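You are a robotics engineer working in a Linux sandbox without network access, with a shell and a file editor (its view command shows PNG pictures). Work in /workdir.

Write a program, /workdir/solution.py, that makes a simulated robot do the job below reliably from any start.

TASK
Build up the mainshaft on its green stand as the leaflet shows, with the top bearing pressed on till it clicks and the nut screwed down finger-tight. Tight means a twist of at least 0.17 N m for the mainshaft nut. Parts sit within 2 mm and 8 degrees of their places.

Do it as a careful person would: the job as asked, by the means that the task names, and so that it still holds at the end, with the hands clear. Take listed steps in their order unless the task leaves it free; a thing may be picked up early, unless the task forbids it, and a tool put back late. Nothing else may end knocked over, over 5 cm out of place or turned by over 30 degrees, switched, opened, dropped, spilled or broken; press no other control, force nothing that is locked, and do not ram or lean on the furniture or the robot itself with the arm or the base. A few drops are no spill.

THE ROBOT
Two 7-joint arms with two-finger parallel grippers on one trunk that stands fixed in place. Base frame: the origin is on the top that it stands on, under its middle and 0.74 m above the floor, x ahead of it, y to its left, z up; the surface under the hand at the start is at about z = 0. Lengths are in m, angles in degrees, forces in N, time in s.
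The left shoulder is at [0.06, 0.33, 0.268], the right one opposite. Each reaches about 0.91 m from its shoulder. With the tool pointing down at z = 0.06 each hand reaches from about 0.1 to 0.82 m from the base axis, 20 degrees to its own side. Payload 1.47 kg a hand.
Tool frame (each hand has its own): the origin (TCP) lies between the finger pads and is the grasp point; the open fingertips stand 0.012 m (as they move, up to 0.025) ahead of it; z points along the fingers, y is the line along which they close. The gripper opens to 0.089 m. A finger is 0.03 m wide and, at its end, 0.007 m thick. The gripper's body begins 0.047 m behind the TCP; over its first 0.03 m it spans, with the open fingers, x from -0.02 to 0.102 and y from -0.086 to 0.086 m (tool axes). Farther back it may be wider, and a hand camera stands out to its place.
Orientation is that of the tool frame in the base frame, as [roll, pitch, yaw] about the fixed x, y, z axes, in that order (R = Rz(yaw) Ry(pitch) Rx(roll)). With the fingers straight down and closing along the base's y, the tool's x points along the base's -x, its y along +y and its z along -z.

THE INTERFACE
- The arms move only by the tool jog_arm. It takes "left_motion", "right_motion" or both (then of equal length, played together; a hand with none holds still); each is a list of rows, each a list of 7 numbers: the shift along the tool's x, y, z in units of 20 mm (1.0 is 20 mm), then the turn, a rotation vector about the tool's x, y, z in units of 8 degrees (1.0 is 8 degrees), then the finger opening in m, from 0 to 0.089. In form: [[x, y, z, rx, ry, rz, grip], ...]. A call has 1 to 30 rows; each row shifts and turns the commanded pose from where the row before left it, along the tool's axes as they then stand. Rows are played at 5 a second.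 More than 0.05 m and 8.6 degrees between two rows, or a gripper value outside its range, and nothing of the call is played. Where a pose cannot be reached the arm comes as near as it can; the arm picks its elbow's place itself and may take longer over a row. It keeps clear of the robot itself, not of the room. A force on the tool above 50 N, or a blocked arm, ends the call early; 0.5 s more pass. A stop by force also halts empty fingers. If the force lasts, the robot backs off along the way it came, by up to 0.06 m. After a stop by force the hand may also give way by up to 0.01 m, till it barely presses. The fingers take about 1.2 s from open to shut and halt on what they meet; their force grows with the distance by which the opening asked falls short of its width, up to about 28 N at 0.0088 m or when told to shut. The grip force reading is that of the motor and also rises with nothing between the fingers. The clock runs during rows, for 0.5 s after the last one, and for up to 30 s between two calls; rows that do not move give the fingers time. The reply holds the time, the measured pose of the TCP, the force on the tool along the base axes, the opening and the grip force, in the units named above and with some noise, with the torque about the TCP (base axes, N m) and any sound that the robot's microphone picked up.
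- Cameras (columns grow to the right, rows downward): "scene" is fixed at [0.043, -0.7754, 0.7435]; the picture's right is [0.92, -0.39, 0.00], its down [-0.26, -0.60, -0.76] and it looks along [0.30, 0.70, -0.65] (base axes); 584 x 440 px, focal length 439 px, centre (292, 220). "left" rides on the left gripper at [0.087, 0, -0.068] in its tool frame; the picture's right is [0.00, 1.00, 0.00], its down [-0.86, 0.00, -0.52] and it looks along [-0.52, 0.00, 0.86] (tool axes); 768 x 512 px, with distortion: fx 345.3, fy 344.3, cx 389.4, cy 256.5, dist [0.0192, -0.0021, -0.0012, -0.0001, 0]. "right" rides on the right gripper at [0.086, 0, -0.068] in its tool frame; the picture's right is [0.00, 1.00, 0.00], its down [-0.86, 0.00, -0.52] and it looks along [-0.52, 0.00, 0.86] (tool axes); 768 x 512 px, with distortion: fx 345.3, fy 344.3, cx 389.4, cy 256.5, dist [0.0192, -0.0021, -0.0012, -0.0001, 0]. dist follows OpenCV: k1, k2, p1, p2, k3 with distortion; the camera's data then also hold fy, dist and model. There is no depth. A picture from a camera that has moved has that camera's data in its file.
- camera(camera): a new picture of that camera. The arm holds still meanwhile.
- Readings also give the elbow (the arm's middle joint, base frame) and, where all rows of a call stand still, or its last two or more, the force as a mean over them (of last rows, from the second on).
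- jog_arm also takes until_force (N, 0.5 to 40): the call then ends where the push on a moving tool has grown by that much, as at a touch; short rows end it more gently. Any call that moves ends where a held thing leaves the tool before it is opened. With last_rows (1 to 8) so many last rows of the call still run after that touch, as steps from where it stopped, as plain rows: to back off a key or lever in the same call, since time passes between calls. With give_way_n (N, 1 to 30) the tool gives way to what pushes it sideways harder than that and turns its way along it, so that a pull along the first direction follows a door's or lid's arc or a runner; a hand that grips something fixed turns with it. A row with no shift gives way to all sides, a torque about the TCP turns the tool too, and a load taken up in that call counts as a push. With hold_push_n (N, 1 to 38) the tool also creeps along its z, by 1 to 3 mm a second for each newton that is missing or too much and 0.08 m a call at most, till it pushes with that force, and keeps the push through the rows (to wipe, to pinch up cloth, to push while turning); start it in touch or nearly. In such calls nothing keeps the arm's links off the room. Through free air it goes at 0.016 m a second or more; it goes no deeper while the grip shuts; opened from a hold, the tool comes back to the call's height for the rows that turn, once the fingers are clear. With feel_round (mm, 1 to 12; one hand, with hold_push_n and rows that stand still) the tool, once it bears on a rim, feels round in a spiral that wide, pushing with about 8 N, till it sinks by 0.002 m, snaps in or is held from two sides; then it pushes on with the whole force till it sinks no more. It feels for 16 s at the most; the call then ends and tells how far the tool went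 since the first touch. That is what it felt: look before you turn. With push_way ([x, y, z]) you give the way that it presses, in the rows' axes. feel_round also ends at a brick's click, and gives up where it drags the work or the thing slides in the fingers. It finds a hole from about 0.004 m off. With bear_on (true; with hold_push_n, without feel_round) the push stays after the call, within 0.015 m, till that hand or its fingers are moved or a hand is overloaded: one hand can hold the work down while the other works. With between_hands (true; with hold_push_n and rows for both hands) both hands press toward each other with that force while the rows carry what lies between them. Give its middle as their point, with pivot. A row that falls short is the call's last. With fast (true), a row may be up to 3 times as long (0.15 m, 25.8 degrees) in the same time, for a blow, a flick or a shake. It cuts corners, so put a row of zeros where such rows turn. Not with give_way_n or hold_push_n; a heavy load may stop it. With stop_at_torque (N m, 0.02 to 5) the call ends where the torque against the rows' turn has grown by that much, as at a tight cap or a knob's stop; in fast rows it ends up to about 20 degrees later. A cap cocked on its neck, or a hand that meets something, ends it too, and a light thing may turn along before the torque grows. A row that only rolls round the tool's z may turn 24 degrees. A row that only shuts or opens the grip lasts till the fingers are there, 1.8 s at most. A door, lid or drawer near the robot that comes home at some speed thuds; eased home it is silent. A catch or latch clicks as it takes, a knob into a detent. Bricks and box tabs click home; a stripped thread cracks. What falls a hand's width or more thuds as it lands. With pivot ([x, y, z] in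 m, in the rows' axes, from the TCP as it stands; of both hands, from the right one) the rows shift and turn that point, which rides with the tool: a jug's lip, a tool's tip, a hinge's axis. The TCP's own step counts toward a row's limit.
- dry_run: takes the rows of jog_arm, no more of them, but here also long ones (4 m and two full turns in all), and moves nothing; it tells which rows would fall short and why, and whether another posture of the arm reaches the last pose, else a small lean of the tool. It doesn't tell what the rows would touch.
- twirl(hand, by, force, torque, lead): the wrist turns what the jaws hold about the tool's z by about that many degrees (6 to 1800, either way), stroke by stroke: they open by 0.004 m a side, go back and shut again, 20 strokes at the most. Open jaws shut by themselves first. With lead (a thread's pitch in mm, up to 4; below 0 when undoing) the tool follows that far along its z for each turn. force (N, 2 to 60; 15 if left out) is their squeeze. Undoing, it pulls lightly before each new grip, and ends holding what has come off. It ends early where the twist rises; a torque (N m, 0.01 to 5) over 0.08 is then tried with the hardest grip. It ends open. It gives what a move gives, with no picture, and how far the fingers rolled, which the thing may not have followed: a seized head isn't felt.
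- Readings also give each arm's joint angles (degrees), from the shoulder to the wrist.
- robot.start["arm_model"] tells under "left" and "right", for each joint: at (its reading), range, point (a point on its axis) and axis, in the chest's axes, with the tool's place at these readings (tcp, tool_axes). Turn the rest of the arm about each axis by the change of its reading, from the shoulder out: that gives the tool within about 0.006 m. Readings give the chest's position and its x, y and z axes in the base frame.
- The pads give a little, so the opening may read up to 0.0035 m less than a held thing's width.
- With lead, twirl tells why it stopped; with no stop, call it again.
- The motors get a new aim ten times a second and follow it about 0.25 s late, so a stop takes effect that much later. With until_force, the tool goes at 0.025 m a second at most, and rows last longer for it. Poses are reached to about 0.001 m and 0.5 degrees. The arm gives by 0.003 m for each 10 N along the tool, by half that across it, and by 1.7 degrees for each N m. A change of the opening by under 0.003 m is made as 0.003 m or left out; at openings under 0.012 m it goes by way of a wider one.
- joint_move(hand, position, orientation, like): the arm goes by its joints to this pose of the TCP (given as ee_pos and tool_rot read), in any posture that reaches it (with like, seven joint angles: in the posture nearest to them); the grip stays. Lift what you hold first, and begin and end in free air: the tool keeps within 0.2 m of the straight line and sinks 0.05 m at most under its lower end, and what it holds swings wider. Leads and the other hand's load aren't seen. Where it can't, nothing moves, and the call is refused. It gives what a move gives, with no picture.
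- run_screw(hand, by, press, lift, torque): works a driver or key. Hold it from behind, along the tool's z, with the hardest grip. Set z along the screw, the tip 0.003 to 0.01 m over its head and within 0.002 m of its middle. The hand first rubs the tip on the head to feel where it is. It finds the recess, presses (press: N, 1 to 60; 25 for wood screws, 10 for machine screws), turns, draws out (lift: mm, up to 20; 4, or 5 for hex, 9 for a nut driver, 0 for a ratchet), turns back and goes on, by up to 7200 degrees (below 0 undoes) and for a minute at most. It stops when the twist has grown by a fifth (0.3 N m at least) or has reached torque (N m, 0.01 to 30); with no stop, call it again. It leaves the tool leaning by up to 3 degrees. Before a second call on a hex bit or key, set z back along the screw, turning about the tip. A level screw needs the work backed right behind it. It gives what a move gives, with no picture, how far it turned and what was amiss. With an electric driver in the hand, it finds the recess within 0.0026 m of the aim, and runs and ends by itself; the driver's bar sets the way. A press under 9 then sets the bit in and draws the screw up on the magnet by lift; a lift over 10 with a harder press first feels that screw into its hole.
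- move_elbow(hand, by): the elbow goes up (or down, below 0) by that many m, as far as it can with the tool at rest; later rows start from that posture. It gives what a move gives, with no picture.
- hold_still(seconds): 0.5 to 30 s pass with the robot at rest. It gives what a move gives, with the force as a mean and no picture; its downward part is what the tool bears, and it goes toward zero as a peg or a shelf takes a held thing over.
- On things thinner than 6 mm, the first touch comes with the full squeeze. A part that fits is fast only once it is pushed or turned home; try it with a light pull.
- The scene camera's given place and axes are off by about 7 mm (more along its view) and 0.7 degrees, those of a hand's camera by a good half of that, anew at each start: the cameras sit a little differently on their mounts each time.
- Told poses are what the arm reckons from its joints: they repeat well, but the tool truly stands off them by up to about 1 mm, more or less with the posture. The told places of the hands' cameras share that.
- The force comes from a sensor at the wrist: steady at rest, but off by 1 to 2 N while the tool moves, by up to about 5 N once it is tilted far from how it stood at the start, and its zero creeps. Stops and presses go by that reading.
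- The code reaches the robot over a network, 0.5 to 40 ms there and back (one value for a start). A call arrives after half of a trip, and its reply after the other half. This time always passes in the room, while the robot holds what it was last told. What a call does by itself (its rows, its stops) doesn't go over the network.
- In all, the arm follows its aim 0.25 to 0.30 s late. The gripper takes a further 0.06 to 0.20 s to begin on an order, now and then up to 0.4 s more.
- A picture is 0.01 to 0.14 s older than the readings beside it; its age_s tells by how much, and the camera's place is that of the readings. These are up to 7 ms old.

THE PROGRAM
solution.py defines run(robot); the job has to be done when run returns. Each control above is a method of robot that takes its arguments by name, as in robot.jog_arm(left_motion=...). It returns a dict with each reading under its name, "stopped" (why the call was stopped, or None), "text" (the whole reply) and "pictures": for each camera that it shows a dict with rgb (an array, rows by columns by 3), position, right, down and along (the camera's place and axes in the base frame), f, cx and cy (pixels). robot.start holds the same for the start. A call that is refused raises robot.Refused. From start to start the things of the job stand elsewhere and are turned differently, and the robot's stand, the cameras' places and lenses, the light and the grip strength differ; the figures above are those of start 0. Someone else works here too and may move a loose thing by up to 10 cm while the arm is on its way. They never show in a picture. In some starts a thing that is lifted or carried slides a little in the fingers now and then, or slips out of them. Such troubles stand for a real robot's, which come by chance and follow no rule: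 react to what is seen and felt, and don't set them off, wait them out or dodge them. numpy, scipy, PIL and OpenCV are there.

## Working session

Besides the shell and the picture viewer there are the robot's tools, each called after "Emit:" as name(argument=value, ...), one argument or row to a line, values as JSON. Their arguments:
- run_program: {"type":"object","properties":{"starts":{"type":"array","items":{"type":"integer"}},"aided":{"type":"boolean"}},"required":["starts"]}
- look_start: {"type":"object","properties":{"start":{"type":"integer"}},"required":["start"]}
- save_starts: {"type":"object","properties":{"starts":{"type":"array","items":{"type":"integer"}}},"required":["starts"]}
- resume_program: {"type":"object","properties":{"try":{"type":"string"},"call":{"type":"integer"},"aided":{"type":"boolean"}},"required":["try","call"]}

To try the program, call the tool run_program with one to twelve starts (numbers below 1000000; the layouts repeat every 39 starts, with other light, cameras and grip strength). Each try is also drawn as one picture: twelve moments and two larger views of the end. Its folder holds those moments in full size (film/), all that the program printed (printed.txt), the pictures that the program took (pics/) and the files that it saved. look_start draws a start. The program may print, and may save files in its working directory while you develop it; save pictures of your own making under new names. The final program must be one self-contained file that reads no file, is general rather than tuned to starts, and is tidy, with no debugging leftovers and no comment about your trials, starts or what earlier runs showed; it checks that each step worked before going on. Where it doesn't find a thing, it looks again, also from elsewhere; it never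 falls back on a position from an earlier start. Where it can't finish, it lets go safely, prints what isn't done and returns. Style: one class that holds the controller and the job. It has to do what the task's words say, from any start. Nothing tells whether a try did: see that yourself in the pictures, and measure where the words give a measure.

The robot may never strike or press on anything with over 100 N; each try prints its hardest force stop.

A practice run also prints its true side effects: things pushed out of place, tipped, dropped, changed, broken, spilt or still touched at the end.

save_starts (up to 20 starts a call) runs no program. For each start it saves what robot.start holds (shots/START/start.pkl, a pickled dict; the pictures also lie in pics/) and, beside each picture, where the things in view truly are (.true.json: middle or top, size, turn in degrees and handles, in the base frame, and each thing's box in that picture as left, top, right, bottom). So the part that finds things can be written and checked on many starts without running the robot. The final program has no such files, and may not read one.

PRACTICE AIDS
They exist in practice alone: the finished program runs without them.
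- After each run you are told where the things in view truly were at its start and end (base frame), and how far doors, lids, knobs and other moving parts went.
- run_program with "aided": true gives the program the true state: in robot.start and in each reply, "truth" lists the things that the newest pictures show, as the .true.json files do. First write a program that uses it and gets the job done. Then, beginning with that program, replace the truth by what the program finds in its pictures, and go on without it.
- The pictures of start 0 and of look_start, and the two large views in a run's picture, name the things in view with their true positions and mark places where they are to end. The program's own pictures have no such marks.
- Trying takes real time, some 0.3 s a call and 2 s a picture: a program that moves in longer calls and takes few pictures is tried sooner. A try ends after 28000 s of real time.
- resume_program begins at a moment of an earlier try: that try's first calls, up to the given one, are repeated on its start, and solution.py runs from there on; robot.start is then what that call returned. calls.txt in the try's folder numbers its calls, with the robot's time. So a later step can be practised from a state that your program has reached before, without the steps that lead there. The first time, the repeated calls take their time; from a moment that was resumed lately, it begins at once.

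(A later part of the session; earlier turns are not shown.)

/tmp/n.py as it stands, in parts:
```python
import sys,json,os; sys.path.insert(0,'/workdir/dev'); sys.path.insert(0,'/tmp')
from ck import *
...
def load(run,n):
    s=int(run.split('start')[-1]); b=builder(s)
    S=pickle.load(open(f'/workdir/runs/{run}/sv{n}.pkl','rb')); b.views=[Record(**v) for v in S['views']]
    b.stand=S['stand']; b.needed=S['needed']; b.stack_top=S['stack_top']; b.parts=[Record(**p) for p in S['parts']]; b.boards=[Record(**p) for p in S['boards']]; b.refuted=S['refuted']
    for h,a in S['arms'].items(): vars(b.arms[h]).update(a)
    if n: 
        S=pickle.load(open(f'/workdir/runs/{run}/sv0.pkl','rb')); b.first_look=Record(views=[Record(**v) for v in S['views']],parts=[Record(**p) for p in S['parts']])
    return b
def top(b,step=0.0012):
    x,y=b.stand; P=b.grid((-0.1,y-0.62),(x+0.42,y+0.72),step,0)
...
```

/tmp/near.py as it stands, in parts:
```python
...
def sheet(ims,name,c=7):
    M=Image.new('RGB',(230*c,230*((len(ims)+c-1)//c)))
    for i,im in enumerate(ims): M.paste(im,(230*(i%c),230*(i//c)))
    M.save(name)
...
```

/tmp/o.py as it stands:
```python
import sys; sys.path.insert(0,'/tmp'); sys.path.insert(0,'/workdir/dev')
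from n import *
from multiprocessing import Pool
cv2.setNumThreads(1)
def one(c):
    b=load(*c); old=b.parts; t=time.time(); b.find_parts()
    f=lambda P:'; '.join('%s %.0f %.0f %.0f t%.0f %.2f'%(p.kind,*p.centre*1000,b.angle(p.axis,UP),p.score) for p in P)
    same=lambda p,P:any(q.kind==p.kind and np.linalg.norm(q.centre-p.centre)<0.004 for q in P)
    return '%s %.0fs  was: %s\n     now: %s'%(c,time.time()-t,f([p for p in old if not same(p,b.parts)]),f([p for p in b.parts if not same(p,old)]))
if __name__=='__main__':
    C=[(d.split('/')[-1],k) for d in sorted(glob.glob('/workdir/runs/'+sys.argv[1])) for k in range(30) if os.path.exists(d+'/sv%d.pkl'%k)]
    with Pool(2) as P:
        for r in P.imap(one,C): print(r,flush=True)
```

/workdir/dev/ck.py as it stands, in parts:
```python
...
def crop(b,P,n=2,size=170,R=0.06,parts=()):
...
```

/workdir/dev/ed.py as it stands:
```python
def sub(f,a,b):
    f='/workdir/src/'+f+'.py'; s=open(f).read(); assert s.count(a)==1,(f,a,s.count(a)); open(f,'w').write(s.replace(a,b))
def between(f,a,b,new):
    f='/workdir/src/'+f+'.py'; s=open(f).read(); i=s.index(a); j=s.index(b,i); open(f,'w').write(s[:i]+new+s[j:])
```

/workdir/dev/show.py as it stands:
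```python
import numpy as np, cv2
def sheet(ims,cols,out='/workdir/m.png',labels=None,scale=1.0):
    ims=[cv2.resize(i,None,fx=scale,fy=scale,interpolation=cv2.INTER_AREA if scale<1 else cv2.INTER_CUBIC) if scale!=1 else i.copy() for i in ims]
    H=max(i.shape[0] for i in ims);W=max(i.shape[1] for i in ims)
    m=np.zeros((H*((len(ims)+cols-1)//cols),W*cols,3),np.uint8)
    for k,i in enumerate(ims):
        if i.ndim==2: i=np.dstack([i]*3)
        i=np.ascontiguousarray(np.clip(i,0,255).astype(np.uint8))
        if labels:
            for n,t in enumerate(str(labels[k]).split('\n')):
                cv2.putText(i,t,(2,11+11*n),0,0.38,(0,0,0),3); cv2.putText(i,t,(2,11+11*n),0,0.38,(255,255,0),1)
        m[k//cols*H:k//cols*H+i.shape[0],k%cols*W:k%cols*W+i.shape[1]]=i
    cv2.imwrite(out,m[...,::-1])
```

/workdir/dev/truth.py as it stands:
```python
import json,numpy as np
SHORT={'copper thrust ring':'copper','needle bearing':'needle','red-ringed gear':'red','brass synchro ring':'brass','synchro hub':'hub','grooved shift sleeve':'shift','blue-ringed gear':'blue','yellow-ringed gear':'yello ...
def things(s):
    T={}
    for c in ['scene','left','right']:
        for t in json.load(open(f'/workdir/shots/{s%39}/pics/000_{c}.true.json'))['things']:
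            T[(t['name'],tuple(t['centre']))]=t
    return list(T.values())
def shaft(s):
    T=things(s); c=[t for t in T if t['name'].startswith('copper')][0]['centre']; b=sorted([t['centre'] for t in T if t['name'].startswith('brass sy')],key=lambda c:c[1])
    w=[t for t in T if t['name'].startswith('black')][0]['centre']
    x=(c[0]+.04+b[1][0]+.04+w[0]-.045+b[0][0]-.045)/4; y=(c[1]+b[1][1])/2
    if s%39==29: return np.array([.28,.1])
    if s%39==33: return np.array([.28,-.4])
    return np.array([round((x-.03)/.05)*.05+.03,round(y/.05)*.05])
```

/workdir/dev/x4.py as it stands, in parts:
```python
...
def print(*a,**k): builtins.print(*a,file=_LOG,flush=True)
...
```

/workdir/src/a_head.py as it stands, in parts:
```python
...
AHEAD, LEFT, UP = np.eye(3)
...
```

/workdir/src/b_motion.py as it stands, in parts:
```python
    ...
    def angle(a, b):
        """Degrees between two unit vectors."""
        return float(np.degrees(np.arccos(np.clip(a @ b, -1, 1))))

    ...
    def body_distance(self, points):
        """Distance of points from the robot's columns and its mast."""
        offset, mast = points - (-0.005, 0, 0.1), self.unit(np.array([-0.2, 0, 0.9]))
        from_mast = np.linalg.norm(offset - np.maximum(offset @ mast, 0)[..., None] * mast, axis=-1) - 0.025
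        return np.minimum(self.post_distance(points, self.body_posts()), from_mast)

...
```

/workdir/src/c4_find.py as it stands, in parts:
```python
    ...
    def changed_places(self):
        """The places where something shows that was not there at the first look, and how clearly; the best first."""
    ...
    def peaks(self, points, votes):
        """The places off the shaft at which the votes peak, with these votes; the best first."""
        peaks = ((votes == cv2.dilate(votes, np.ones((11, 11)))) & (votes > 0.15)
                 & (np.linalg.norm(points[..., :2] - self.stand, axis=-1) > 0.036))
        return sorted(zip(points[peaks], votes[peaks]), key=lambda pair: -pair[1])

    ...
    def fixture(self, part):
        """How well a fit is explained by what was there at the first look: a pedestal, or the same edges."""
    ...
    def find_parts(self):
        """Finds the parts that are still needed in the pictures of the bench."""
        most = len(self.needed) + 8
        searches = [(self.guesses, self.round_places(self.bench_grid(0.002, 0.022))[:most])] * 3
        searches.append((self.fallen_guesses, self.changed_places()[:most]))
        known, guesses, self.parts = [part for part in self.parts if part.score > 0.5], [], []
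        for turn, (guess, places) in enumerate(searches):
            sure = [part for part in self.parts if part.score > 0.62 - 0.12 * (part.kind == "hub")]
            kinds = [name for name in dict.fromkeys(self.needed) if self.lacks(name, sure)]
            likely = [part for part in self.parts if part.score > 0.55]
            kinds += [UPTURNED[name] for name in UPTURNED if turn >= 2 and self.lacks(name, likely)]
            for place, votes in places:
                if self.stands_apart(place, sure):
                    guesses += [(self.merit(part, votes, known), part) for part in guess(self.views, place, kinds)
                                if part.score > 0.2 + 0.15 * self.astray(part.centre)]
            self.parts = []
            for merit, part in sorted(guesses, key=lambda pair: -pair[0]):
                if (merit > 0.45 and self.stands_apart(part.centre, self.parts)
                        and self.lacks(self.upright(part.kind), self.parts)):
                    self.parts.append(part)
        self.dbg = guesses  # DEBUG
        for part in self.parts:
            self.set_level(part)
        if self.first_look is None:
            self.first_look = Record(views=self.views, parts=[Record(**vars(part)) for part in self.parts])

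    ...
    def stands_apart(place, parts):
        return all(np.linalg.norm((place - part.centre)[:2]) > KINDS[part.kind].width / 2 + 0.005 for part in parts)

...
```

```bash
cd /workdir; python - <<'EOF'
import sys; sys.path.insert(0,'dev')
from ed import *
sub('c4_find','''                if (merit > 0.45 and self.stands_apart(part.centre, self.parts)
''','''                if (merit > 0.45 and self.body_distance(part.centre) > 0 and self.stands_apart(part.centre, self.parts)
''')
s=open('/tmp/n.py').read()
s=s.replace("    return b\ndef top","    b.found=b.parts; b.parts=[]\n    if n: b.parts=[Record(**p) for p in pickle.load(open(f'/workdir/runs/{run}/sv{n-1}.pkl','rb'))['parts'] if p['kind'] in b.needed[1:]]\n    return b\ndef top")
open('/tmp/n.py','w').write(s)
s=open('/tmp/o.py').read().replace("old=b.parts","old=b.found"); open('/tmp/o.py','w').write(s)
EOF
timeout 575 python /tmp/o.py '051_start11[01]*' | grep -v "now: $" | grep -v "was: $"
```

```text
('051_start1101', 2) 92s  was: shift 3 -196 22 t22 0.54
     now: shift 2 -196 12 t0 0.53
('051_start1106', 3) 18s  was: washer 259 509 7 t22 0.24
('051_start1106', 4) 18s  was: washer 322 400 15 t0 0.29
     now: washer 308 137 15 t14 0.53
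('051_start1111', 4) 18s  was: nut 529 395 12 t90 0.28
     now: nut 30 -367 13 t97 0.35
('051_start1111', 5) 20s  was: nut 57 22 12 t90 0.51
     now: nut 358 -58 12 t90 0.46
```

```bash
cd /workdir; cat > /tmp/p.py <<'EOF'
import sys; sys.path.insert(0,'/tmp'); sys.path.insert(0,'/workdir/dev')
from n import *
ims=[]
for k in (4,5):
    b=load('051_start1111',k); b.find_parts()
    print([(tuple((p[:2]*1000).round()),round(v,2)) for p,v in b.changed_places()[:10]])
    for m,p in sorted(b.dbg,key=lambda x:-x[0])[:8]: print('  %.2f %.2f'%(m,p.score),(p.centre*1000).round(),round(b.angle(p.axis,UP)),np.round(p.raw,3),round(float(b.fixture(p)),2))
    ims+=crop(b,(0.358,-0.058,0.012),3,200,0.04)+crop(b,(0.03,-0.367,0.013),2,200,0.04)
sheet(ims,5)
EOF
python /tmp/p.py
```

```text
[((np.float64(404.0), np.float64(-292.0)), np.float64(1.8)), ((np.float64(398.0), np.float64(-130.0)), np.float64(1.15)), ((np.float64(56.0), np.float64(-238.0)), np.float64(1.02)), ((np.float64(374.0), np.float64(-382.0)), np.float64(0.97)), ((np.float64(34.0), np.float64(-372.0)), np.float64(0.86)), ((np.float64(72.0), np.float64(20.0)), np.float64(0.84)), ((np.float64(56.0), np.float64(58.0)), np.float64(0.8)), ((np.float64(320.0), np.float64(-382.0)), np.float64(0.75)), ((np.float64(346.0), np.float64(22.0)), np.float64(0.75)), ((np.float64(82.0), np.float64(150.0)), np.float64(0.75))]
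  0.78 0.56 [57. 18. 12.] 96 [0.588 0.031 0.   ] 0.12
  0.74 0.49 [58. 22. 15.] 84 [0.525 0.04  0.   ] 0.09
  0.70 0.35 [  30. -367.   13.] 97 [0.345 0.    0.   ] 0.0
  0.61 0.32 [  64. -247.   11.] 92 [0.319 0.    0.   ] 0.06
  0.59 0.31 [  29. -367.   11.] 87 [0.312 0.    0.   ] 0.07
  0.53 0.30 [  61. -248.   14.] 90 [0.302 0.    0.   ] 0.13
  0.52 0.25 [  63. -249.   11.] 92 [0.247 0.    0.   ] 0.07
  0.52 0.24 [ 406. -284.   14.] 99 [0.236 0.    0.   ] 0.07
[((np.float64(404.0), np.float64(-298.0)), np.float64(1.93)), ((np.float64(368.0), np.float64(-52.0)), np.float64(1.48)), ((np.float64(400.0), np.float64(-132.0)), np.float64(1.23)), ((np.float64(264.0), np.float64(-88.0)), np.float64(1.08)), ((np.float64(68.0), np.float64(24.0)), np.float64(1.08)), ((np.float64(314.0), np.float64(298.0)), np.float64(0.94)), ((np.float64(66.0), np.float64(-250.0)), np.float64(0.88)), ((np.float64(386.0), np.float64(-366.0)), np.float64(0.87)), ((np.float64(74.0), np.float64(-10.0)), np.float64(0.83)), ((np.float64(350.0), np.float64(24.0)), np.float64(0.77))]
  0.73 0.46 [358. -58.  12.] 90 [0.463 0.    0.   ] 0.08
  0.72 0.45 [358. -58.  12.] 90 [0.454 0.    0.   ] 0.09
  0.71 0.45 [358. -58.  12.] 90 [0.455 0.    0.   ] 0.09
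  0.68 0.34 [  65. -247.    8.] 94 [0.34 0.   0.  ] 0.01
  0.67 0.32 [  65. -247.    8.] 88 [0.318 0.    0.   ] 0.0
  0.58 0.32 [59. 23. 10.] 94 [0.324 0.    0.   ] 0.09
  0.55 0.28 [318. 287.   9.] 90 [0.276 0.    0.   ] 0.07
  0.54 0.28 [319. 287.   8.] 90 [0.279 0.    0.   ] 0.09
```

View /workdir/m.png

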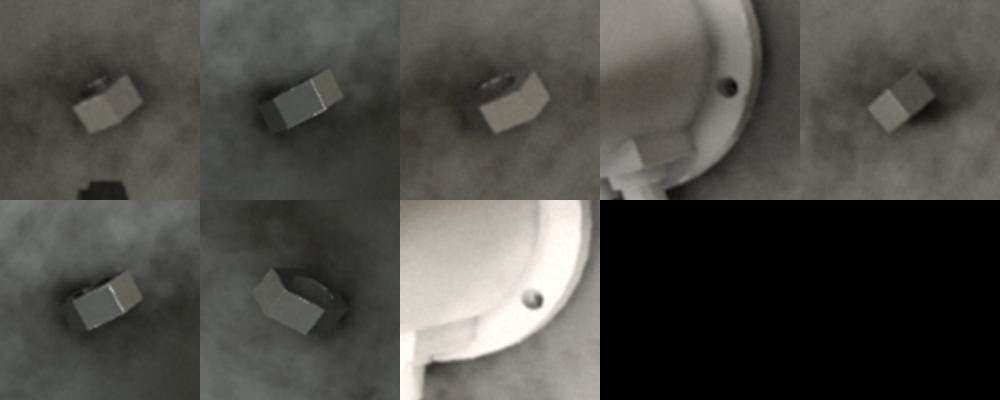

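```bash
cd /workdir; python - <<'EOF'
import sys; sys.path.insert(0,'dev')
from ed import *
sub('c4_find','''        """The places off the shaft at which the votes peak, with these votes; the best first."""
        peaks = ((votes == cv2.dilate(votes, np.ones((11, 11)))) & (votes > 0.15)
''','''        """The places off the shaft and the robot at which the votes peak, with these votes; the best first."""
        peaks = ((votes == cv2.dilate(votes, np.ones((11, 11)))) & (votes > 0.15) & (self.body_distance(points) > 0.002)
''')
sub('c4_find','most = len(self.needed) + 8','most = len(self.needed) + 8 + 3 * self.mishaps')
s=open('/tmp/n.py').read()
s=s.replace("b.found=b.parts;","b.mishaps=int(n>0); b.found=b.parts;")
open('/tmp/n.py','w').write(s)
EOF
python /tmp/p.py | cut -c1-100; cat dev/x4.py dev/x8_tail.py > dev/x8.py; python dev/mk.py x8; cat dev/mk.py; cat dev/sum.sh
```

```text
[((np.float64(404.0), np.float64(-292.0)), np.float64(1.8)), ((np.float64(398.0), np.float64(-130.0)
  0.87 0.62 [57. 21. 12.] 96 [0.652 0.036 0.   ] 0.09
  0.82 0.55 [57. 21. 12.] 84 [0.587 0.035 0.   ] 0.09
  0.61 0.32 [  64. -247.   12.] 91 [0.317 0.    0.   ] 0.06
  0.61 0.32 [  64. -247.   11.] 87 [0.32 0.   0.  ] 0.06
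  0.55 0.24 [ 69. -15.   9.] 84 [0.238 0.    0.   ] 0.04
  0.54 0.22 [  61. -249.    7.] 92 [0.226 0.    0.   ] 0.02
  0.53 0.20 [ 69. -13.  12.] 91 [0.205 0.    0.   ] 0.02
  0.50 0.23 [ 406. -283.   14.] 97 [0.23 0.   0.  ] 0.08
[((np.float64(404.0), np.float64(-298.0)), np.float64(1.93)), ((np.float64(368.0), np.float64(-52.0)
  0.73 0.46 [358. -58.  12.] 90 [0.462 0.    0.   ] 0.08
  0.73 0.46 [358. -58.  12.] 90 [0.461 0.    0.   ] 0.08
  0.72 0.45 [358. -58.  11.] 90 [0.455 0.    0.   ] 0.09
  0.72 0.37 [  65. -247.    8.] 87 [0.366 0.    0.   ] 0.0
  0.65 0.31 [54. -5. 14.] 96 [0.328 0.018 0.   ] 0.01
  0.64 0.29 [  67. -244.   12.] 88 [0.287 0.    0.   ] 0.0
  0.63 0.28 [58. 20.  7.] 95 [0.307 0.    0.001] 0.0
  0.62 0.27 [  67. -244.   12.] 92 [0.272 0.    0.   ] 0.0
1932 lines
import sys,os,re
src=''.join(open(f'/workdir/src/{f}').read() for f in sorted(os.listdir('/workdir/src')) if f.endswith('.py'))
if sys.argv[1]=='final':
    src=''.join(l for l in src.splitlines(True) if '# DEBUG' not in l)
else:
    src=src.replace('\ndef run(robot)','\ndef plain_run(robot)')+open(f'/workdir/dev/{sys.argv[1]}.py').read()
compile(src,'solution.py','exec')
open('/workdir/solution.py','w').write(src); print(len(src.splitlines()),'lines')
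for d in runs/$1_start*; do echo "--- $d $(tail -1 $d/log.txt)"; grep -E 'Mishap|Not done|take off|put down|refused|jogged|off posture|no way|heard|felt|STOP|twirl' $d/log.txt | grep -v "STOP.*sank" | grep -v "\['heard: snap'\]" | sed 's/stopped in row . (.* hand): //; s/; the commanded pose is now the measured one//; s/ F \[.*//' | cut -c1-130 | grep -v -E 'STOP.*(torque|twist)' ; done
```

```bash
cd /workdir; cat > /tmp/p.py <<'EOF'
import sys; sys.path.insert(0,'/tmp'); sys.path.insert(0,'/workdir/dev')
from n import *
ims=[]
b=load('051_start1111',4)
C=b.changed_places()
print([(int(p[0]*1000),int(p[1]*1000),round(float(v),2)) for p,v in C[:30]])
ims+=crop(b,(0.057,0.021,0.012),3,200,0.06)+crop(b,(0.064,-0.247,0.013),2,200,0.04)
for p,v in C[:10]: ims+=crop(b,p,1,200,0.04)
sheet(ims,5)
EOF
python /tmp/p.py
```

```text
[(404, -292, 1.8), (398, -130, 1.15), (56, -238, 1.02), (374, -382, 0.97), (72, 19, 0.84), (56, 57, 0.8), (320, -382, 0.75), (346, 21, 0.75), (82, 149, 0.75), (78, -12, 0.72), (112, 159, 0.72), (112, -198, 0.72), (72, -206, 0.71), (310, 293, 0.64), (404, -228, 0.63), (274, 235, 0.63), (402, -252, 0.62), (124, 39, 0.62), (286, 297, 0.61), (132, 139, 0.6), (510, 385, 0.6), (234, -450, 0.58), (306, 233, 0.58), (298, -238, 0.58), (274, -442, 0.57), (0, -560, 0.56), (138, -52, 0.56), (152, 5, 0.55), (488, -176, 0.54), (330, -420, 0.54)]
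```

View /workdir/m.png

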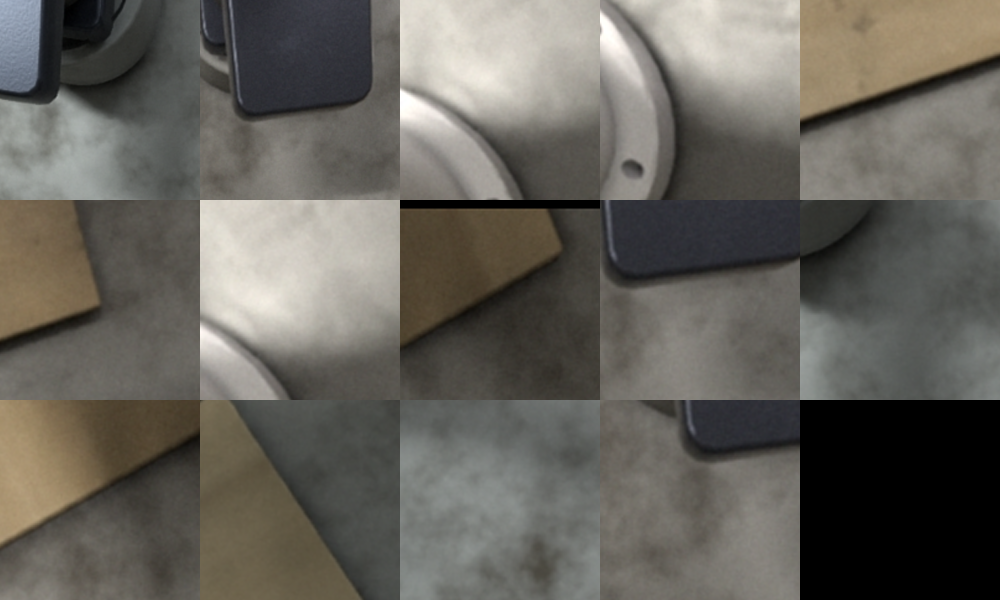

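Emit:
run_program(
  starts=[1126,1111,1106,1131,1136,1141,1146,1151],
  aided=true,
)

```text
start 1126: the program ran to its end; ended at 1342 s after 983 calls; force stops 0; side effects: none; picture: runs/052_start1126/film.png
truly, at the start (base frame, m): copper thrust ring middle [0.264, -0.536, 0.019], turned -93.0 degrees; needle bearing middle [0.316, -0.317, 0.022], turned 75.0 degrees; red-ringed gear middle [0.41, -0.377, 0.013], turned 156.0 degrees; brass synchro ring middle [0.24, -0.28, 0.02], turned -57.0 degrees; synchro hub middle [0.173, -0.457, 0.009], turned -177.0 degrees; grooved shift sleeve middle [0.256, -0.153, 0.021], turned 87.0 degrees; brass synchro ring middle [0.345, -0.625, 0.02], turned -27.0 degrees; needle bearing middle [0.227, -0.636, 0.022], turned 86.0 degrees; blue-ringed gear middle [0.437, -0.705, 0.022], turned -164.0 degrees; yellow-ringed gear middle [0.082, -0.093, 0.009], turned 22.0 degrees; distance sleeve middle [0.458, -0.186, 0.012], turned 133.0 degrees; green-ringed gear middle [0.454, -0.457, 0.008], turned -127.0 degrees; black lock washer middle [0.325, -0.11, 0.019], turned 53.0 degrees; mainshaft bearing middle [0.052, -0.626, 0.007], turned -19.0 degrees; mainshaft nut middle [0.372, -0.277, 0.016], turned -169.0 degrees; flange nut middle [0.29, 0.124, 0.082], turned -90.0 degrees
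truly, at the end (base frame, m): red-ringed gear middle [0.281, -0.399, 0.071], turned 152.0 degrees; brass synchro ring middle [0.28, -0.399, 0.105], turned -96.0 degrees; grooved shift sleeve middle [0.28, -0.399, 0.093], turned -99.0 degrees; blue-ringed gear middle [0.28, -0.399, 0.115], turned -138.0 degrees; yellow-ringed gear middle [0.28, -0.4, 0.137], turned 28.0 degrees; green-ringed gear middle [0.28, -0.4, 0.165], turned -27.0 degrees; black lock washer middle [0.28, -0.401, 0.189], turned 23.0 degrees; mainshaft bearing middle [0.28, -0.4, 0.18], turned 132.0 degrees; mainshaft nut middle [0.28, -0.4, 0.197], turned 65.0 degrees; pump cover middle [0.29, 0.18, 0.069], turned -90.0 degrees; brass wear plate middle [0.29, 0.18, 0.055], turned -90.0 degrees; flange nut middle [0.29, 0.124, 0.082], turned -90.0 degrees; right gear board middle [0.345, -0.625, 0.009], turned -93.0 degrees; oil pump leaflet middle [0.619, 0.18, 0.133], turned -90.0 degrees
needed []

start 1111: the program ran to its end; ended at 1860 s after 1257 calls; force stops 0; side effects: ms spacer on the floor; picture: runs/052_start1111/film.png
truly, at the start (base frame, m): copper thrust ring middle [0.19, -0.17, 0.019], turned -90.0 degrees; needle bearing middle [0.313, 0.181, 0.022], turned 160.0 degrees; red-ringed gear middle [0.101, 0.006, 0.013], turned 127.0 degrees; brass synchro ring middle [0.194, 0.07, 0.02], turned -59.0 degrees; synchro hub middle [0.342, -0.386, 0.016], turned -144.0 degrees; grooved shift sleeve middle [0.356, 0.026, 0.021], turned -82.0 degrees; brass synchro ring middle [0.275, -0.255, 0.02], turned -24.0 degrees; needle bearing middle [0.401, -0.114, 0.013], turned 137.0 degrees; blue-ringed gear middle [0.078, -0.212, 0.013], turned 177.0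 degrees; yellow-ringed gear middle [0.1, 0.14, 0.009], turned 163.0 degrees; distance sleeve middle [0.13, -0.072, 0.006], turned -82.0 degrees; green-ringed gear middle [0.409, -0.297, 0.014], turned 8.0 degrees; black lock washer middle [0.284, 0.238, 0.019], turned 51.0 degrees; mainshaft bearing middle [0.24, -0.445, 0.007], turned 43.0 degrees; mainshaft nut middle [0.348, -0.058, 0.007], turned -130.0 degrees; mainshaft leaflet middle [0.56, -0.05, 0.133], turned -93.0 degrees
truly, at the end (base frame, m): red-ringed gear middle [0.229, -0.049, 0.071], turned 81.0 degrees; brass synchro ring middle [0.231, -0.05, 0.105], turned -90.0 degrees; grooved shift sleeve middle [0.23, -0.05, 0.093], turned -91.0 degrees; blue-ringed gear middle [0.23, -0.05, 0.115], turned 133.0 degrees; yellow-ringed gear middle [0.23, -0.05, 0.137], turned -152.0 degrees; distance sleeve middle [-0.016, -1.583, -0.723], turned -37.0 degrees; green-ringed gear middle [0.409, -0.297, 0.014], turned 8.0 degrees; black lock washer middle [0.284, 0.238, 0.019], turned 51.0 degrees; mainshaft bearing middle [0.24, -0.445, 0.007], turned 43.0 degrees; mainshaft nut middle [0.348, -0.058, 0.007], turned -130.0 degrees; flange nut middle [0.24, 0.586, 0.082], turned -90.0 degrees; pump cover middle [0.24, 0.53, 0.069], turned -90.0 degrees; brass wear plate middle [0.24, 0.53, 0.055], turned -90.0 degrees; flange nut middle [0.24, 0.474, 0.082], turned -90.0 degrees; pump gear middle [0.21, 0.36, 0.036], turned -90.0 degrees
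needed ['spacer', 'green', 'bearing', 'washer', 'nut']

start 1106: the program ran to its end; ended at 1650 s after 1149 calls; force stops 0; side effects: none; picture: runs/052_start1106/film.png
truly, at the start (base frame, m): copper thrust ring middle [0.252, -0.009, 0.019], turned -88.0 degrees; red-ringed gear middle [0.395, 0.268, 0.022], turned 125.0 degrees; brass synchro ring middle [0.232, 0.229, 0.02], turned -58.0 degrees; synchro hub middle [0.109, 0.116, 0.009], turned -163.0 degrees; grooved shift sleeve middle [0.369, 0.142, 0.012], turned 55.0 degrees; brass synchro ring middle [0.34, -0.091, 0.02], turned -22.0 degrees; needle bearing middle [0.173, -0.097, 0.013], turned 41.0 degrees; blue-ringed gear middle [0.149, -0.24, 0.013], turned -85.0 degrees; yellow-ringed gear middle [0.216, 0.334, 0.018], turned -27.0 degrees; distance sleeve middle [0.441, 0.388, 0.015], turned 104.0 degrees; green-ringed gear middle [0.432, -0.219, 0.014], turned -9.0 degrees; black lock washer middle [0.321, 0.397, 0.019], turned 52.0 degrees; mainshaft bearing middle [0.428, -0.009, 0.016], turned 63.0 degrees; mainshaft nut middle [0.453, 0.096, 0.007], turned -120.0 degrees; flange nut middle [0.29, 0.624, 0.082], turned -90.0 degrees; pump gear middle [0.26, 0.51, 0.036], turned -90.0 degrees
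truly, at the end (base frame, m): red-ringed gear middle [0.281, 0.1, 0.071], turned 93.0 degrees; brass synchro ring middle [0.28, 0.1, 0.105], turned -47.0 degrees; grooved shift sleeve middle [0.279, 0.101, 0.093], turned -163.0 degrees; blue-ringed gear middle [0.281, 0.1, 0.115], turned -167.0 degrees; yellow-ringed gear middle [0.28, 0.1, 0.137], turned -87.0 degrees; distance sleeve middle [0.28, 0.1, 0.151], turned 19.0 degrees; green-ringed gear middle [0.28, 0.1, 0.165], turned 150.0 degrees; black lock washer middle [0.28, 0.099, 0.189], turned 32.0 degrees; mainshaft bearing middle [0.28, 0.1, 0.18], turned 93.0 degrees; mainshaft nut middle [0.28, 0.1, 0.197], turned -14.0 degrees; flange nut middle [0.29, 0.624, 0.082], turned -90.0 degrees; flange nut middle [0.29, 0.736, 0.082], turned -90.0 degrees; pump cover middle [0.29, 0.68, 0.069], turned -90.0 degrees; brass wear plate middle [0.29, 0.68, 0.055], turned -90.0 degrees; pump gear middle [0.26, 0.51, 0.036], turned -90.0 degrees; wooden gear block middle [0.26, 0.51, 0.013], turned -90.0 degrees
needed []

start 1131: the program ran to its end; ended at 1798 s after 1174 calls; force stops 0; side effects: none; picture: runs/052_start1131/film.png
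truly, at the start (base frame, m): copper thrust ring middle [0.252, -0.112, 0.019], turned -89.0 degrees; needle bearing middle [0.191, 0.269, 0.017], turned 4.0 degrees; red-ringed gear middle [0.428, 0.178, 0.022], turned -147.0 degrees; brass synchro ring middle [0.243, 0.124, 0.02], turned -59.0 degrees; synchro hub middle [0.078, -0.134, 0.009], turned -127.0 degrees; grooved shift sleeve middle [0.328, 0.121, 0.021], turned -37.0 degrees; brass synchro ring middle [0.339, -0.195, 0.02], turned -23.0 degrees; needle bearing middle [0.422, -0.198, 0.022], turned 7.0 degrees; blue-ringed gear middle [0.423, -0.311, 0.022], turned -160.0 degrees; yellow-ringed gear middle [0.386, 0.015, 0.009], turned 166.0 degrees; distance sleeve middle [0.221, 0.32, 0.015], turned 159.0 degrees; green-ringed gear middle [0.122, -0.041, 0.008], turned -113.0 degrees; black lock washer middle [0.332, 0.291, 0.019], turned 51.0 degrees; mainshaft bearing middle [0.182, -0.405, 0.007], turned -74.0 degrees; mainshaft nut middle [0.083, 0.23, 0.007], turned 60.0 degrees; mainshaft leaflet middle [0.619, -0.069, 0.133], turned -92.0 degrees
truly, at the end (base frame, m): red-ringed gear middle [0.281, 0.0, 0.071], turned -68.0 degrees; grooved shift sleeve middle [0.28, 0.0, 0.093], turned -49.0 degrees; brass synchro ring middle [0.279, -0.001, 0.105], turned 14.0 degrees; blue-ringed gear middle [0.279, -0.001, 0.115], turned -110.0 degrees; yellow-ringed gear middle [0.28, 0.0, 0.137], turned 148.0 degrees; distance sleeve middle [0.28, 0.0, 0.151], turned 175.0 degrees; green-ringed gear middle [0.28, 0.0, 0.165], turned -92.0 degrees; black lock washer middle [0.352, 0.075, 0.008], turned -137.0 degrees; mainshaft bearing middle [0.28, 0.0, 0.18], turned 30.0 degrees; mainshaft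 nut middle [0.28, 0.0, 0.197], turned 153.0 degrees
needed []

start 1136: the program ran to its end; ended at 1649 s after 1139 calls; force stops 0; side effects: none; picture: runs/052_start1136/film.png
truly, at the start (base frame, m): copper thrust ring middle [0.188, -0.169, 0.019], turned -90.0 degrees; needle bearing middle [0.189, 0.176, 0.022], turned 94.0 degrees; red-ringed gear middle [0.044, 0.182, 0.013], turned -66.0 degrees; brass synchro ring middle [0.19, 0.07, 0.02], turned -57.0 degrees; synchro hub middle [0.267, -0.13, 0.018], turned -125.0 degrees; grooved shift sleeve middle [0.275, 0.07, 0.021], turned -35.0 degrees; brass synchro ring middle [0.274, -0.253, 0.02], turned -24.0 degrees; needle bearing middle [0.246, -0.427, 0.013], turned 27.0 degrees; blue-ringed gear middle [0.366, -0.305, 0.022], turned -48.0 degrees; yellow-ringed gear middle [0.408, 0.239, 0.015], turned -171.0 degrees; distance sleeve middle [0.19, 0.24, 0.015], turned 20.0 degrees; green-ringed gear middle [0.354, -0.052, 0.008], turned -75.0 degrees; black lock washer middle [0.275, 0.24, 0.019], turned 53.0 degrees; mainshaft bearing middle [0.384, -0.226, 0.016], turned 14.0 degrees; mainshaft nut middle [0.345, 0.177, 0.016], turned -17.0 degrees; mainshaft leaflet middle [0.552, -0.068, 0.133], turned -90.0 degrees
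truly, at the end (base frame, m): red-ringed gear middle [0.231, -0.051, 0.071], turned -10.0 degrees; brass synchro ring middle [0.231, -0.049, 0.105], turned -86.0 degrees; grooved shift sleeve middle [0.23, -0.05, 0.093], turned -51.0 degrees; blue-ringed gear middle [0.231, -0.049, 0.115], turned -12.0 degrees; yellow-ringed gear middle [0.23, -0.05, 0.137], turned 33.0 degrees; distance sleeve middle [0.23, -0.05, 0.151], turned -6.0 degrees; green-ringed gear middle [0.23, -0.05, 0.165], turned -90.0 degrees; black lock washer middle [0.23, -0.05, 0.189], turned 136.0 degrees; mainshaft bearing middle [0.23, -0.05, 0.18], turned -157.0 degrees; mainshaft nut middle [0.23, -0.05, 0.197], turned -42.0 degrees; pump cover middle [0.24, 0.53, 0.069], turned -90.0 degrees
needed []

start 1141: the program ran to its end; ended at 2121 s after 1404 calls; force stops 0; side effects: none; picture: runs/052_start1141/film.png
truly, at the start (base frame, m): copper thrust ring middle [0.24, -0.07, 0.019], turned -90.0 degrees; needle bearing middle [0.452, 0.084, 0.013], turned 115.0 degrees; red-ringed gear middle [0.484, 0.321, 0.019], turned -121.0 degrees; brass synchro ring middle [0.255, 0.177, 0.02], turned -59.0 degrees; grooved shift sleeve middle [0.371, 0.244, 0.021], turned -102.0 degrees; brass synchro ring middle [0.325, -0.155, 0.02], turned -24.0 degrees; needle bearing middle [0.204, -0.317, 0.013], turned 0.0 degrees; blue-ringed gear middle [0.335, -0.046, 0.022], turned 130.0 degrees; yellow-ringed gear middle [0.196, 0.061, 0.009], turned 19.0 degrees; distance sleeve middle [0.177, 0.265, 0.006], turned 76.0 degrees; green-ringed gear middle [0.375, 0.038, 0.008], turned -39.0 degrees; black lock washer middle [0.346, 0.343, 0.019], turned 51.0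 degrees; mainshaft bearing middle [0.068, -0.122, 0.007], turned 63.0 degrees; mainshaft nut middle [0.282, 0.304, 0.016], turned -34.0 degrees; left gear board middle [0.343, 0.258, 0.009], turned -92.0 degrees; mainshaft leaflet middle [0.606, 0.043, 0.133], turned -92.0 degrees
truly, at the end (base frame, m): red-ringed gear middle [0.279, 0.05, 0.071], turned 134.0 degrees; brass synchro ring middle [0.28, 0.05, 0.105], turned -89.0 degrees; grooved shift sleeve middle [0.28, 0.051, 0.093], turned -144.0 degrees; blue-ringed gear middle [0.28, 0.05, 0.115], turned 111.0 degrees; yellow-ringed gear middle [0.28, 0.05, 0.137], turned 89.0 degrees; distance sleeve middle [0.28, 0.05, 0.151], turned 175.0 degrees; green-ringed gear middle [0.28, 0.05, 0.165], turned -89.0 degrees; black lock washer middle [0.28, 0.049, 0.189], turned -10.0 degrees; mainshaft bearing middle [0.28, 0.05, 0.18], turned 21.0 degrees; mainshaft nut middle [0.28, 0.05, 0.197], turned -44.0 degrees; wooden gear block middle [0.26, 0.46, 0.013], turned -90.0 degrees
needed []

start 1146: the program ran to its end; ended at 1672 s after 1157 calls; force stops 0; side effects: none; picture: runs/052_start1146/film.png
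truly, at the start (base frame, m): copper thrust ring middle [0.229, -0.221, 0.019], turned -88.0 degrees; needle bearing middle [0.168, 0.038, 0.013], turned -133.0 degrees; red-ringed gear middle [0.421, 0.033, 0.022], turned -39.0 degrees; brass synchro ring middle [0.24, 0.02, 0.02], turned -57.0 degrees; synchro hub middle [0.189, -0.382, 0.017], turned -72.0 degrees; grooved shift sleeve middle [0.325, 0.02, 0.021], turned -35.0 degrees; brass synchro ring middle [0.317, -0.303, 0.02], turned -22.0 degrees; needle bearing middle [0.358, -0.403, 0.022], turned 38.0 degrees; blue-ringed gear middle [0.288, -0.528, 0.013], turned -4.0 degrees; yellow-ringed gear middle [0.233, 0.199, 0.018], turned -133.0 degrees; distance sleeve middle [0.11, 0.212, 0.006], turned 78.0 degrees; green-ringed gear middle [0.423, -0.113, 0.008], turned -173.0 degrees; black lock washer middle [0.325, 0.19, 0.019], turned 53.0 degrees; mainshaft bearing middle [0.159, -0.08, 0.007], turned 43.0 degrees; mainshaft nut middle [0.44, 0.2, 0.016], turned 32.0 degrees; left gear board middle [0.325, 0.105, 0.009], turned -90.0 degrees
truly, at the end (base frame, m): red-ringed gear middle [0.28, -0.1, 0.071], turned -69.0 degrees; brass synchro ring middle [0.28, -0.1, 0.105], turned 25.0 degrees; grooved shift sleeve middle [0.28, -0.099, 0.093], turned -66.0 degrees; blue-ringed gear middle [0.28, -0.1, 0.115], turned -4.0 degrees; yellow-ringed gear middle [0.28, -0.1, 0.137], turned -151.0 degrees; distance sleeve middle [0.28, -0.1, 0.151], turned 117.0 degrees; green-ringed gear middle [0.28, -0.1, 0.165], turned -149.0 degrees; black lock washer middle [0.28, -0.1, 0.189], turned 70.0 degrees; mainshaft bearing middle [0.28, -0.1, 0.18], turned 29.0 degrees; mainshaft nut middle [0.28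, -0.1, 0.197], turned -61.0 degrees; pump cover middle [0.29, 0.48, 0.069], turned -90.0 degrees
needed []

start 1151: the program ran to its end; ended at 1404 s after 980 calls; force stops 0; side effects: none; picture: runs/052_start1151/film.png
truly, at the start (base frame, m): copper thrust ring middle [0.25, -0.119, 0.019], turned -91.0 degrees; needle bearing middle [0.156, 0.017, 0.013], turned -27.0 degrees; red-ringed gear middle [0.334, 0.191, 0.022], turned 161.0 degrees; brass synchro ring middle [0.24, 0.12, 0.02], turned -57.0 degrees; synchro hub middle [0.371, -0.31, 0.018], turned 156.0 degrees; grooved shift sleeve middle [0.424, 0.089, 0.021], turned 42.0 degrees; brass synchro ring middle [0.334, -0.205, 0.02], turned -25.0 degrees; needle bearing middle [0.258, -0.414, 0.013], turned 37.0 degrees; blue-ringed gear middle [0.147, -0.057, 0.013], turned -146.0 degrees; yellow-ringed gear middle [0.13, 0.206, 0.009], turned -84.0 degrees; distance sleeve middle [0.38, 0.307, 0.015], turned 15.0 degrees; green-ringed gear middle [0.233, -0.327, 0.017], turned 58.0 degrees; black lock washer middle [0.325, 0.29, 0.019], turned 53.0 degrees; mainshaft bearing middle [0.146, -0.18, 0.007], turned 109.0 degrees; mainshaft nut middle [0.247, 0.316, 0.016], turned 136.0 degrees; left gear board middle [0.325, 0.205, 0.009], turned -90.0 degrees
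truly, at the end (base frame, m): red-ringed gear middle [0.28, -0.001, 0.071], turned 139.0 degrees; brass synchro ring middle [0.28, 0.0, 0.105], turned -86.0 degrees; grooved shift sleeve middle [0.279, 0.0, 0.093], turned 4.0 degrees; blue-ringed gear middle [0.28, 0.0, 0.115], turned -75.0 degrees; yellow-ringed gear middle [0.28, 0.0, 0.137], turned -30.0 degrees; distance sleeve middle [0.28, 0.0, 0.151], turned 10.0 degrees; green-ringed gear middle [0.28, 0.0, 0.165], turned 91.0 degrees; black lock washer middle [0.28, -0.001, 0.189], turned -20.0 degrees; mainshaft bearing middle [0.28, 0.0, 0.18], turned 108.0 degrees; mainshaft nut middle [0.28, 0.0, 0.197], turned 140.0 degrees; wooden gear block middle [0.26, 0.41, 0.013], turned -90.0 degrees
needed []
```

```bash
cd /workdir; cp dev/final_v1.py solution.py; grep -n -A30 "DROPPED washer" runs/052_start1131/log.txt | cut -c1-170; for d in runs/052_*; do echo "--- $d"; grep -E "DROPPED|Mishap|Not done|take off|put down|STOP" $d/log.txt | grep -v -E 'STOP.*(torque|twist|sank)' | cut -c1-100; done
```

```text
331:DROPPED washer [  1.7   4.1 282.4]
332-Mishap: the lock washer slipped out of the fingers.
333-== washer 1505.8
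334-survey 19 views 1564.6 {'left': (True, array([  1.2,  -4.1,   6. ,  -8. , -12.2,   6.5])), 'right': (True, array([-0.6, -0.4,  2.1, -3.7,  3.8,  4.6]))} 2 boards
335-  nut 82 229 6 t0 0.88; washer 351 75 8 t26 0.62
336-  study 12s
337-  #88 on shaft 1.1 2.0/0.49 washer [278.9   1.  189.6] tilt 7 score 0.57
338-  #89 on shaft 1.1 2.0/0.49 washer [278.9   1.  189.6] tilt 7 score 0.57
339-  #90 on shaft 1.3 2.0/0.50 washer [279.2   1.2 189.8] tilt 11 score 0.58
340-  #91 on shaft 1.3 2.0/0.50 washer [279.2   1.2 189.8] tilt 11 score 0.58
341-== nut 1588.1
342-plan left 90.93725064811085 35 0.018 2.39 [ 59. -27.  27. 162.   7.  77. -13.]
343-  #92 sight nut [ 82.2 230.1   6.4] tilt 1 score 0.88
344-  #93 sight nut [ 82.2 229.7   6.5] tilt 0 score 0.89
345-  closed l 81.8 220.6 30.0  F [0.4, 0.2, 1.0] -0.03 w 0.0241 27.9 
346-  #94 held nut [278.5  -0.2 262. ] tilt 0 score 0.65
347-     held [ 6.2 -0.  24.4] -> [ 5.4  0.  25. ] pitch 35.1 -> 34.6
348-     PEEK nut l off [ 0.   0.  -0.3] tool xy [0. 0.] tilt 0 yaw 150.0
349-  lower 188.0 -> 199.2 l 288.8 -0.2 229.3 TOUCH F [-0.3, 0.1, 0.9] 0.0 w 0.0241 27.7 
350-  #95 on shaft 9.1 0.5/0.22 nut [279.   -0.2 205.6] tilt 2 score 0.60
351-  #96 on shaft 9.1 0.5/0.22 nut [279.   -0.2 205.6] tilt 2 score 0.60
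352-  twirl l 279.7 -0.5 222.6  F [0.1, 0.1, 0.3] -0.03 w 0.0412 0.1 ['fingers rolled: 1010.0', 'strokes: 7']
353-  twirl l 279.8 -0.3 218.6  F [0.1, 0.0, 0.4] -0.02 w 0.0372 0.1 ['fingers rolled: 1060.0', 'strokes: 7']
354-  STOP 1784.5 the twist at the wrist rose to the torque asked for
355-  twirl l 279.4 -0.6 218.5 the twist at the wrist rose to the torque asked for F [0.2, -0.3, 0.4] -0.02 w 0.0412 0.0 ['fingers rolled: 114.0', 'strokes: 3']
356-  #97 on shaft 0.3 0.6/0.62 nut [278.7  -0.7 196.8] tilt 1 score 0.62
357-  #98 on shaft 0.3 0.6/0.62 nut [278.7  -0.7 196.8] tilt 1 score 0.62
358-The mainshaft is built up, with the bearing pressed home and the nut tight.
359-real 2238 sim 1797.9 needed []
--- runs/052_start1106
take off left [-0.6 -0.  -0.8] -0.8 1.27 [ 82. -33.   2. 152. -53.  79. -62.]
Mishap: the shift sleeve does not sit well in the fingers.
  put down pitch 39 l 130.8 -33.9 46.6 TOUCH F [0.5, 0.5, -0.3] 0.04 w 0.0595 28.0 
take off left [-0.9  0.  -0.5] -0.66 1.91 [ 51.   4.   0. 108.  -6. 109.  -9.]
take off left [-0.7  0.  -0.7] -0.66 0.83 [ 70. -12.   1. 127. -30.  94. -43.]
  put down pitch -40 l 116.9 -129.9 35.6 TOUCH F [1.4, 0.6, -0.6] -0.01 w 0.0521 27.7 
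DROPPED washer [ 15.2  12.7 278.6]
Mishap: the lock washer slipped out of the fingers.
DROPPED nut [ 15.7 -12.9 277.6]
Mishap: the mainshaft nut slipped out of the fingers.
--- runs/052_start1111
  STOP 318.7 stopped (right hand): the held thing left the tool; the commanded pose is now the measu
Mishap: the synchro hub slipped out of the fingers.
  put down pitch 45 l 361.1 -188.6 50.4 TOUCH F [0.5, 0.7, -0.9] 0.04 w 0.0437 28.1 
Mishap: the blue-ringed gear is not where it was seen.
DROPPED yellow [-104.3   96.3  247.9]
Mishap: the yellow-ringed gear slipped out of the fingers.
DROPPED spacer [-31.2 -21.4 279.6]
Mishap: the distance sleeve slipped out of the fingers.
Mishap: no way was found to the distance sleeve.
Mishap: no way was found to the distance sleeve.
Mishap: no way was found to the distance sleeve.
Mishap: no way was found to the distance sleeve.
Mishap: the distance sleeve is not where it was seen.
Mishap: the distance sleeve is not where it was seen.
Not done: distance sleeve, green-ringed gear, mainshaft bearing, lock washer, mainshaft nut.
--- runs/052_start1126
DROPPED shift [ 28.5 141.2 233.5]
Mishap: the shift sleeve slipped out of the fingers.
take off right [-0.6 -0.  -0.8] -0.8 1.4 [ 25. -29.   2. 147. -37. 101. -43.]
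DROPPED bearing [ -92.5 -202.8  197.8]
Mishap: the mainshaft bearing slipped out of the fingers.
DROPPED washer [ 89.5 150.  221.9]
Mishap: the lock washer slipped out of the fingers.
DROPPED nut [ 45.2  21.1 264.7]
Mishap: the mainshaft nut slipped out of the fingers.
--- runs/052_start1131
DROPPED needle [ 91.9 -85.9 278.3]
Mishap: the needle bearing slipped out of the fingers.
DROPPED red [ 74.8  54.6 283.9]
Mishap: the red-ringed gear slipped out of the fingers.
  STOP 806.5 stopped in row 6 (left hand): the held thing left the tool; the commanded pose is now t
Mishap: the needle bearing slipped out of the fingers.
  STOP 1055.5 stopped (left hand): the held thing left the tool; the commanded pose is now the measu
Mishap: the distance sleeve slipped out of the fingers.
DROPPED bearing [  29.1 -255.2  202.5]
Mishap: the mainshaft bearing slipped out of the fingers.
Mishap: the lock washer could not be picked up.
DROPPED washer [  1.7   4.1 282.4]
Mishap: the lock washer slipped out of the fingers.
--- runs/052_start1136
DROPPED needle [  0.4  32.7 285.8]
Mishap: the needle bearing slipped out of the fingers.
DROPPED spacer [-12.9 254.1 147.3]
Mishap: the distance sleeve slipped out of the fingers.
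DROPPED bearing [ 22.3 -18.4 302.5]
Mishap: the mainshaft bearing slipped out of the fingers.
take off right [ 0. -0. -1.] 0.0 0.02 [ 59. -29.  -0. 139.  -0.  70.  -1.]
  STOP 1315.9 stopped in row 1 (left hand): the held thing left the tool; the commanded pose is now 
DROPPED washer [ 64.3 158.6 207. ]
Mishap: the lock washer slipped out of the fingers.
--- runs/052_start1141
Mishap: the red-ringed gear is not where it was seen.
Mishap: the red-ringed gear is not where it was seen.
Mishap: the red-ringed gear is not where it was seen.
Mishap: the red-ringed gear was not found.
DROPPED hub [ -78.  -185.8  222.6]
Mishap: the synchro hub slipped out of the fingers.
Mishap: the synchro hub could not be picked up.
  put down pitch 15 l 402.2 -104.0 39.4 TOUCH F [0.2, 0.5, 0.2] -0.01 w 0.0326 27.9 
DROPPED bearing [-149.5 -140.8  170.7]
Mishap: the mainshaft bearing slipped out of the fingers.
  put down pitch -92 l 240.1 -200.6 33.9 TOUCH F [-0.3, -0.8, 1.7] 0.13 w 0.0469 27.4 
take off right [ 0. -0. -1.] 0.0 0.01 [ 60.  -7.  -0. 119.   0.  68.   0.]
DROPPED washer [105.1 195.5 206.5]
Mishap: the lock washer slipped out of the fingers.
--- runs/052_start1146
DROPPED brass [ -2.9  26.6 284.2]
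Mishap: the brass synchro ring slipped out of the fingers.
Mishap: the mainshaft bearing is not where it was seen.
DROPPED bearing [-152.    65.5  136.4]
Mishap: the mainshaft bearing slipped out of the fingers.
DROPPED washer [ 67.  223.4 168.3]
Mishap: the lock washer slipped out of the fingers.
DROPPED nut [160.  254.2 139.1]
Mishap: the mainshaft nut slipped out of the fingers.
--- runs/052_start1151
DROPPED needle [  70.8 -242.6  217. ]
Mishap: the needle bearing slipped out of the fingers.
take off left [-0.7 -0.  -0.8] -0.8 1.21 [ 30.   1.  -1. 119.  43.  93.  48.]
Mishap: the blue-ringed gear is not where it was seen.
DROPPED nut [ -1.9 286.2 140.2]
Mishap: the mainshaft nut slipped out of the fingers.
```

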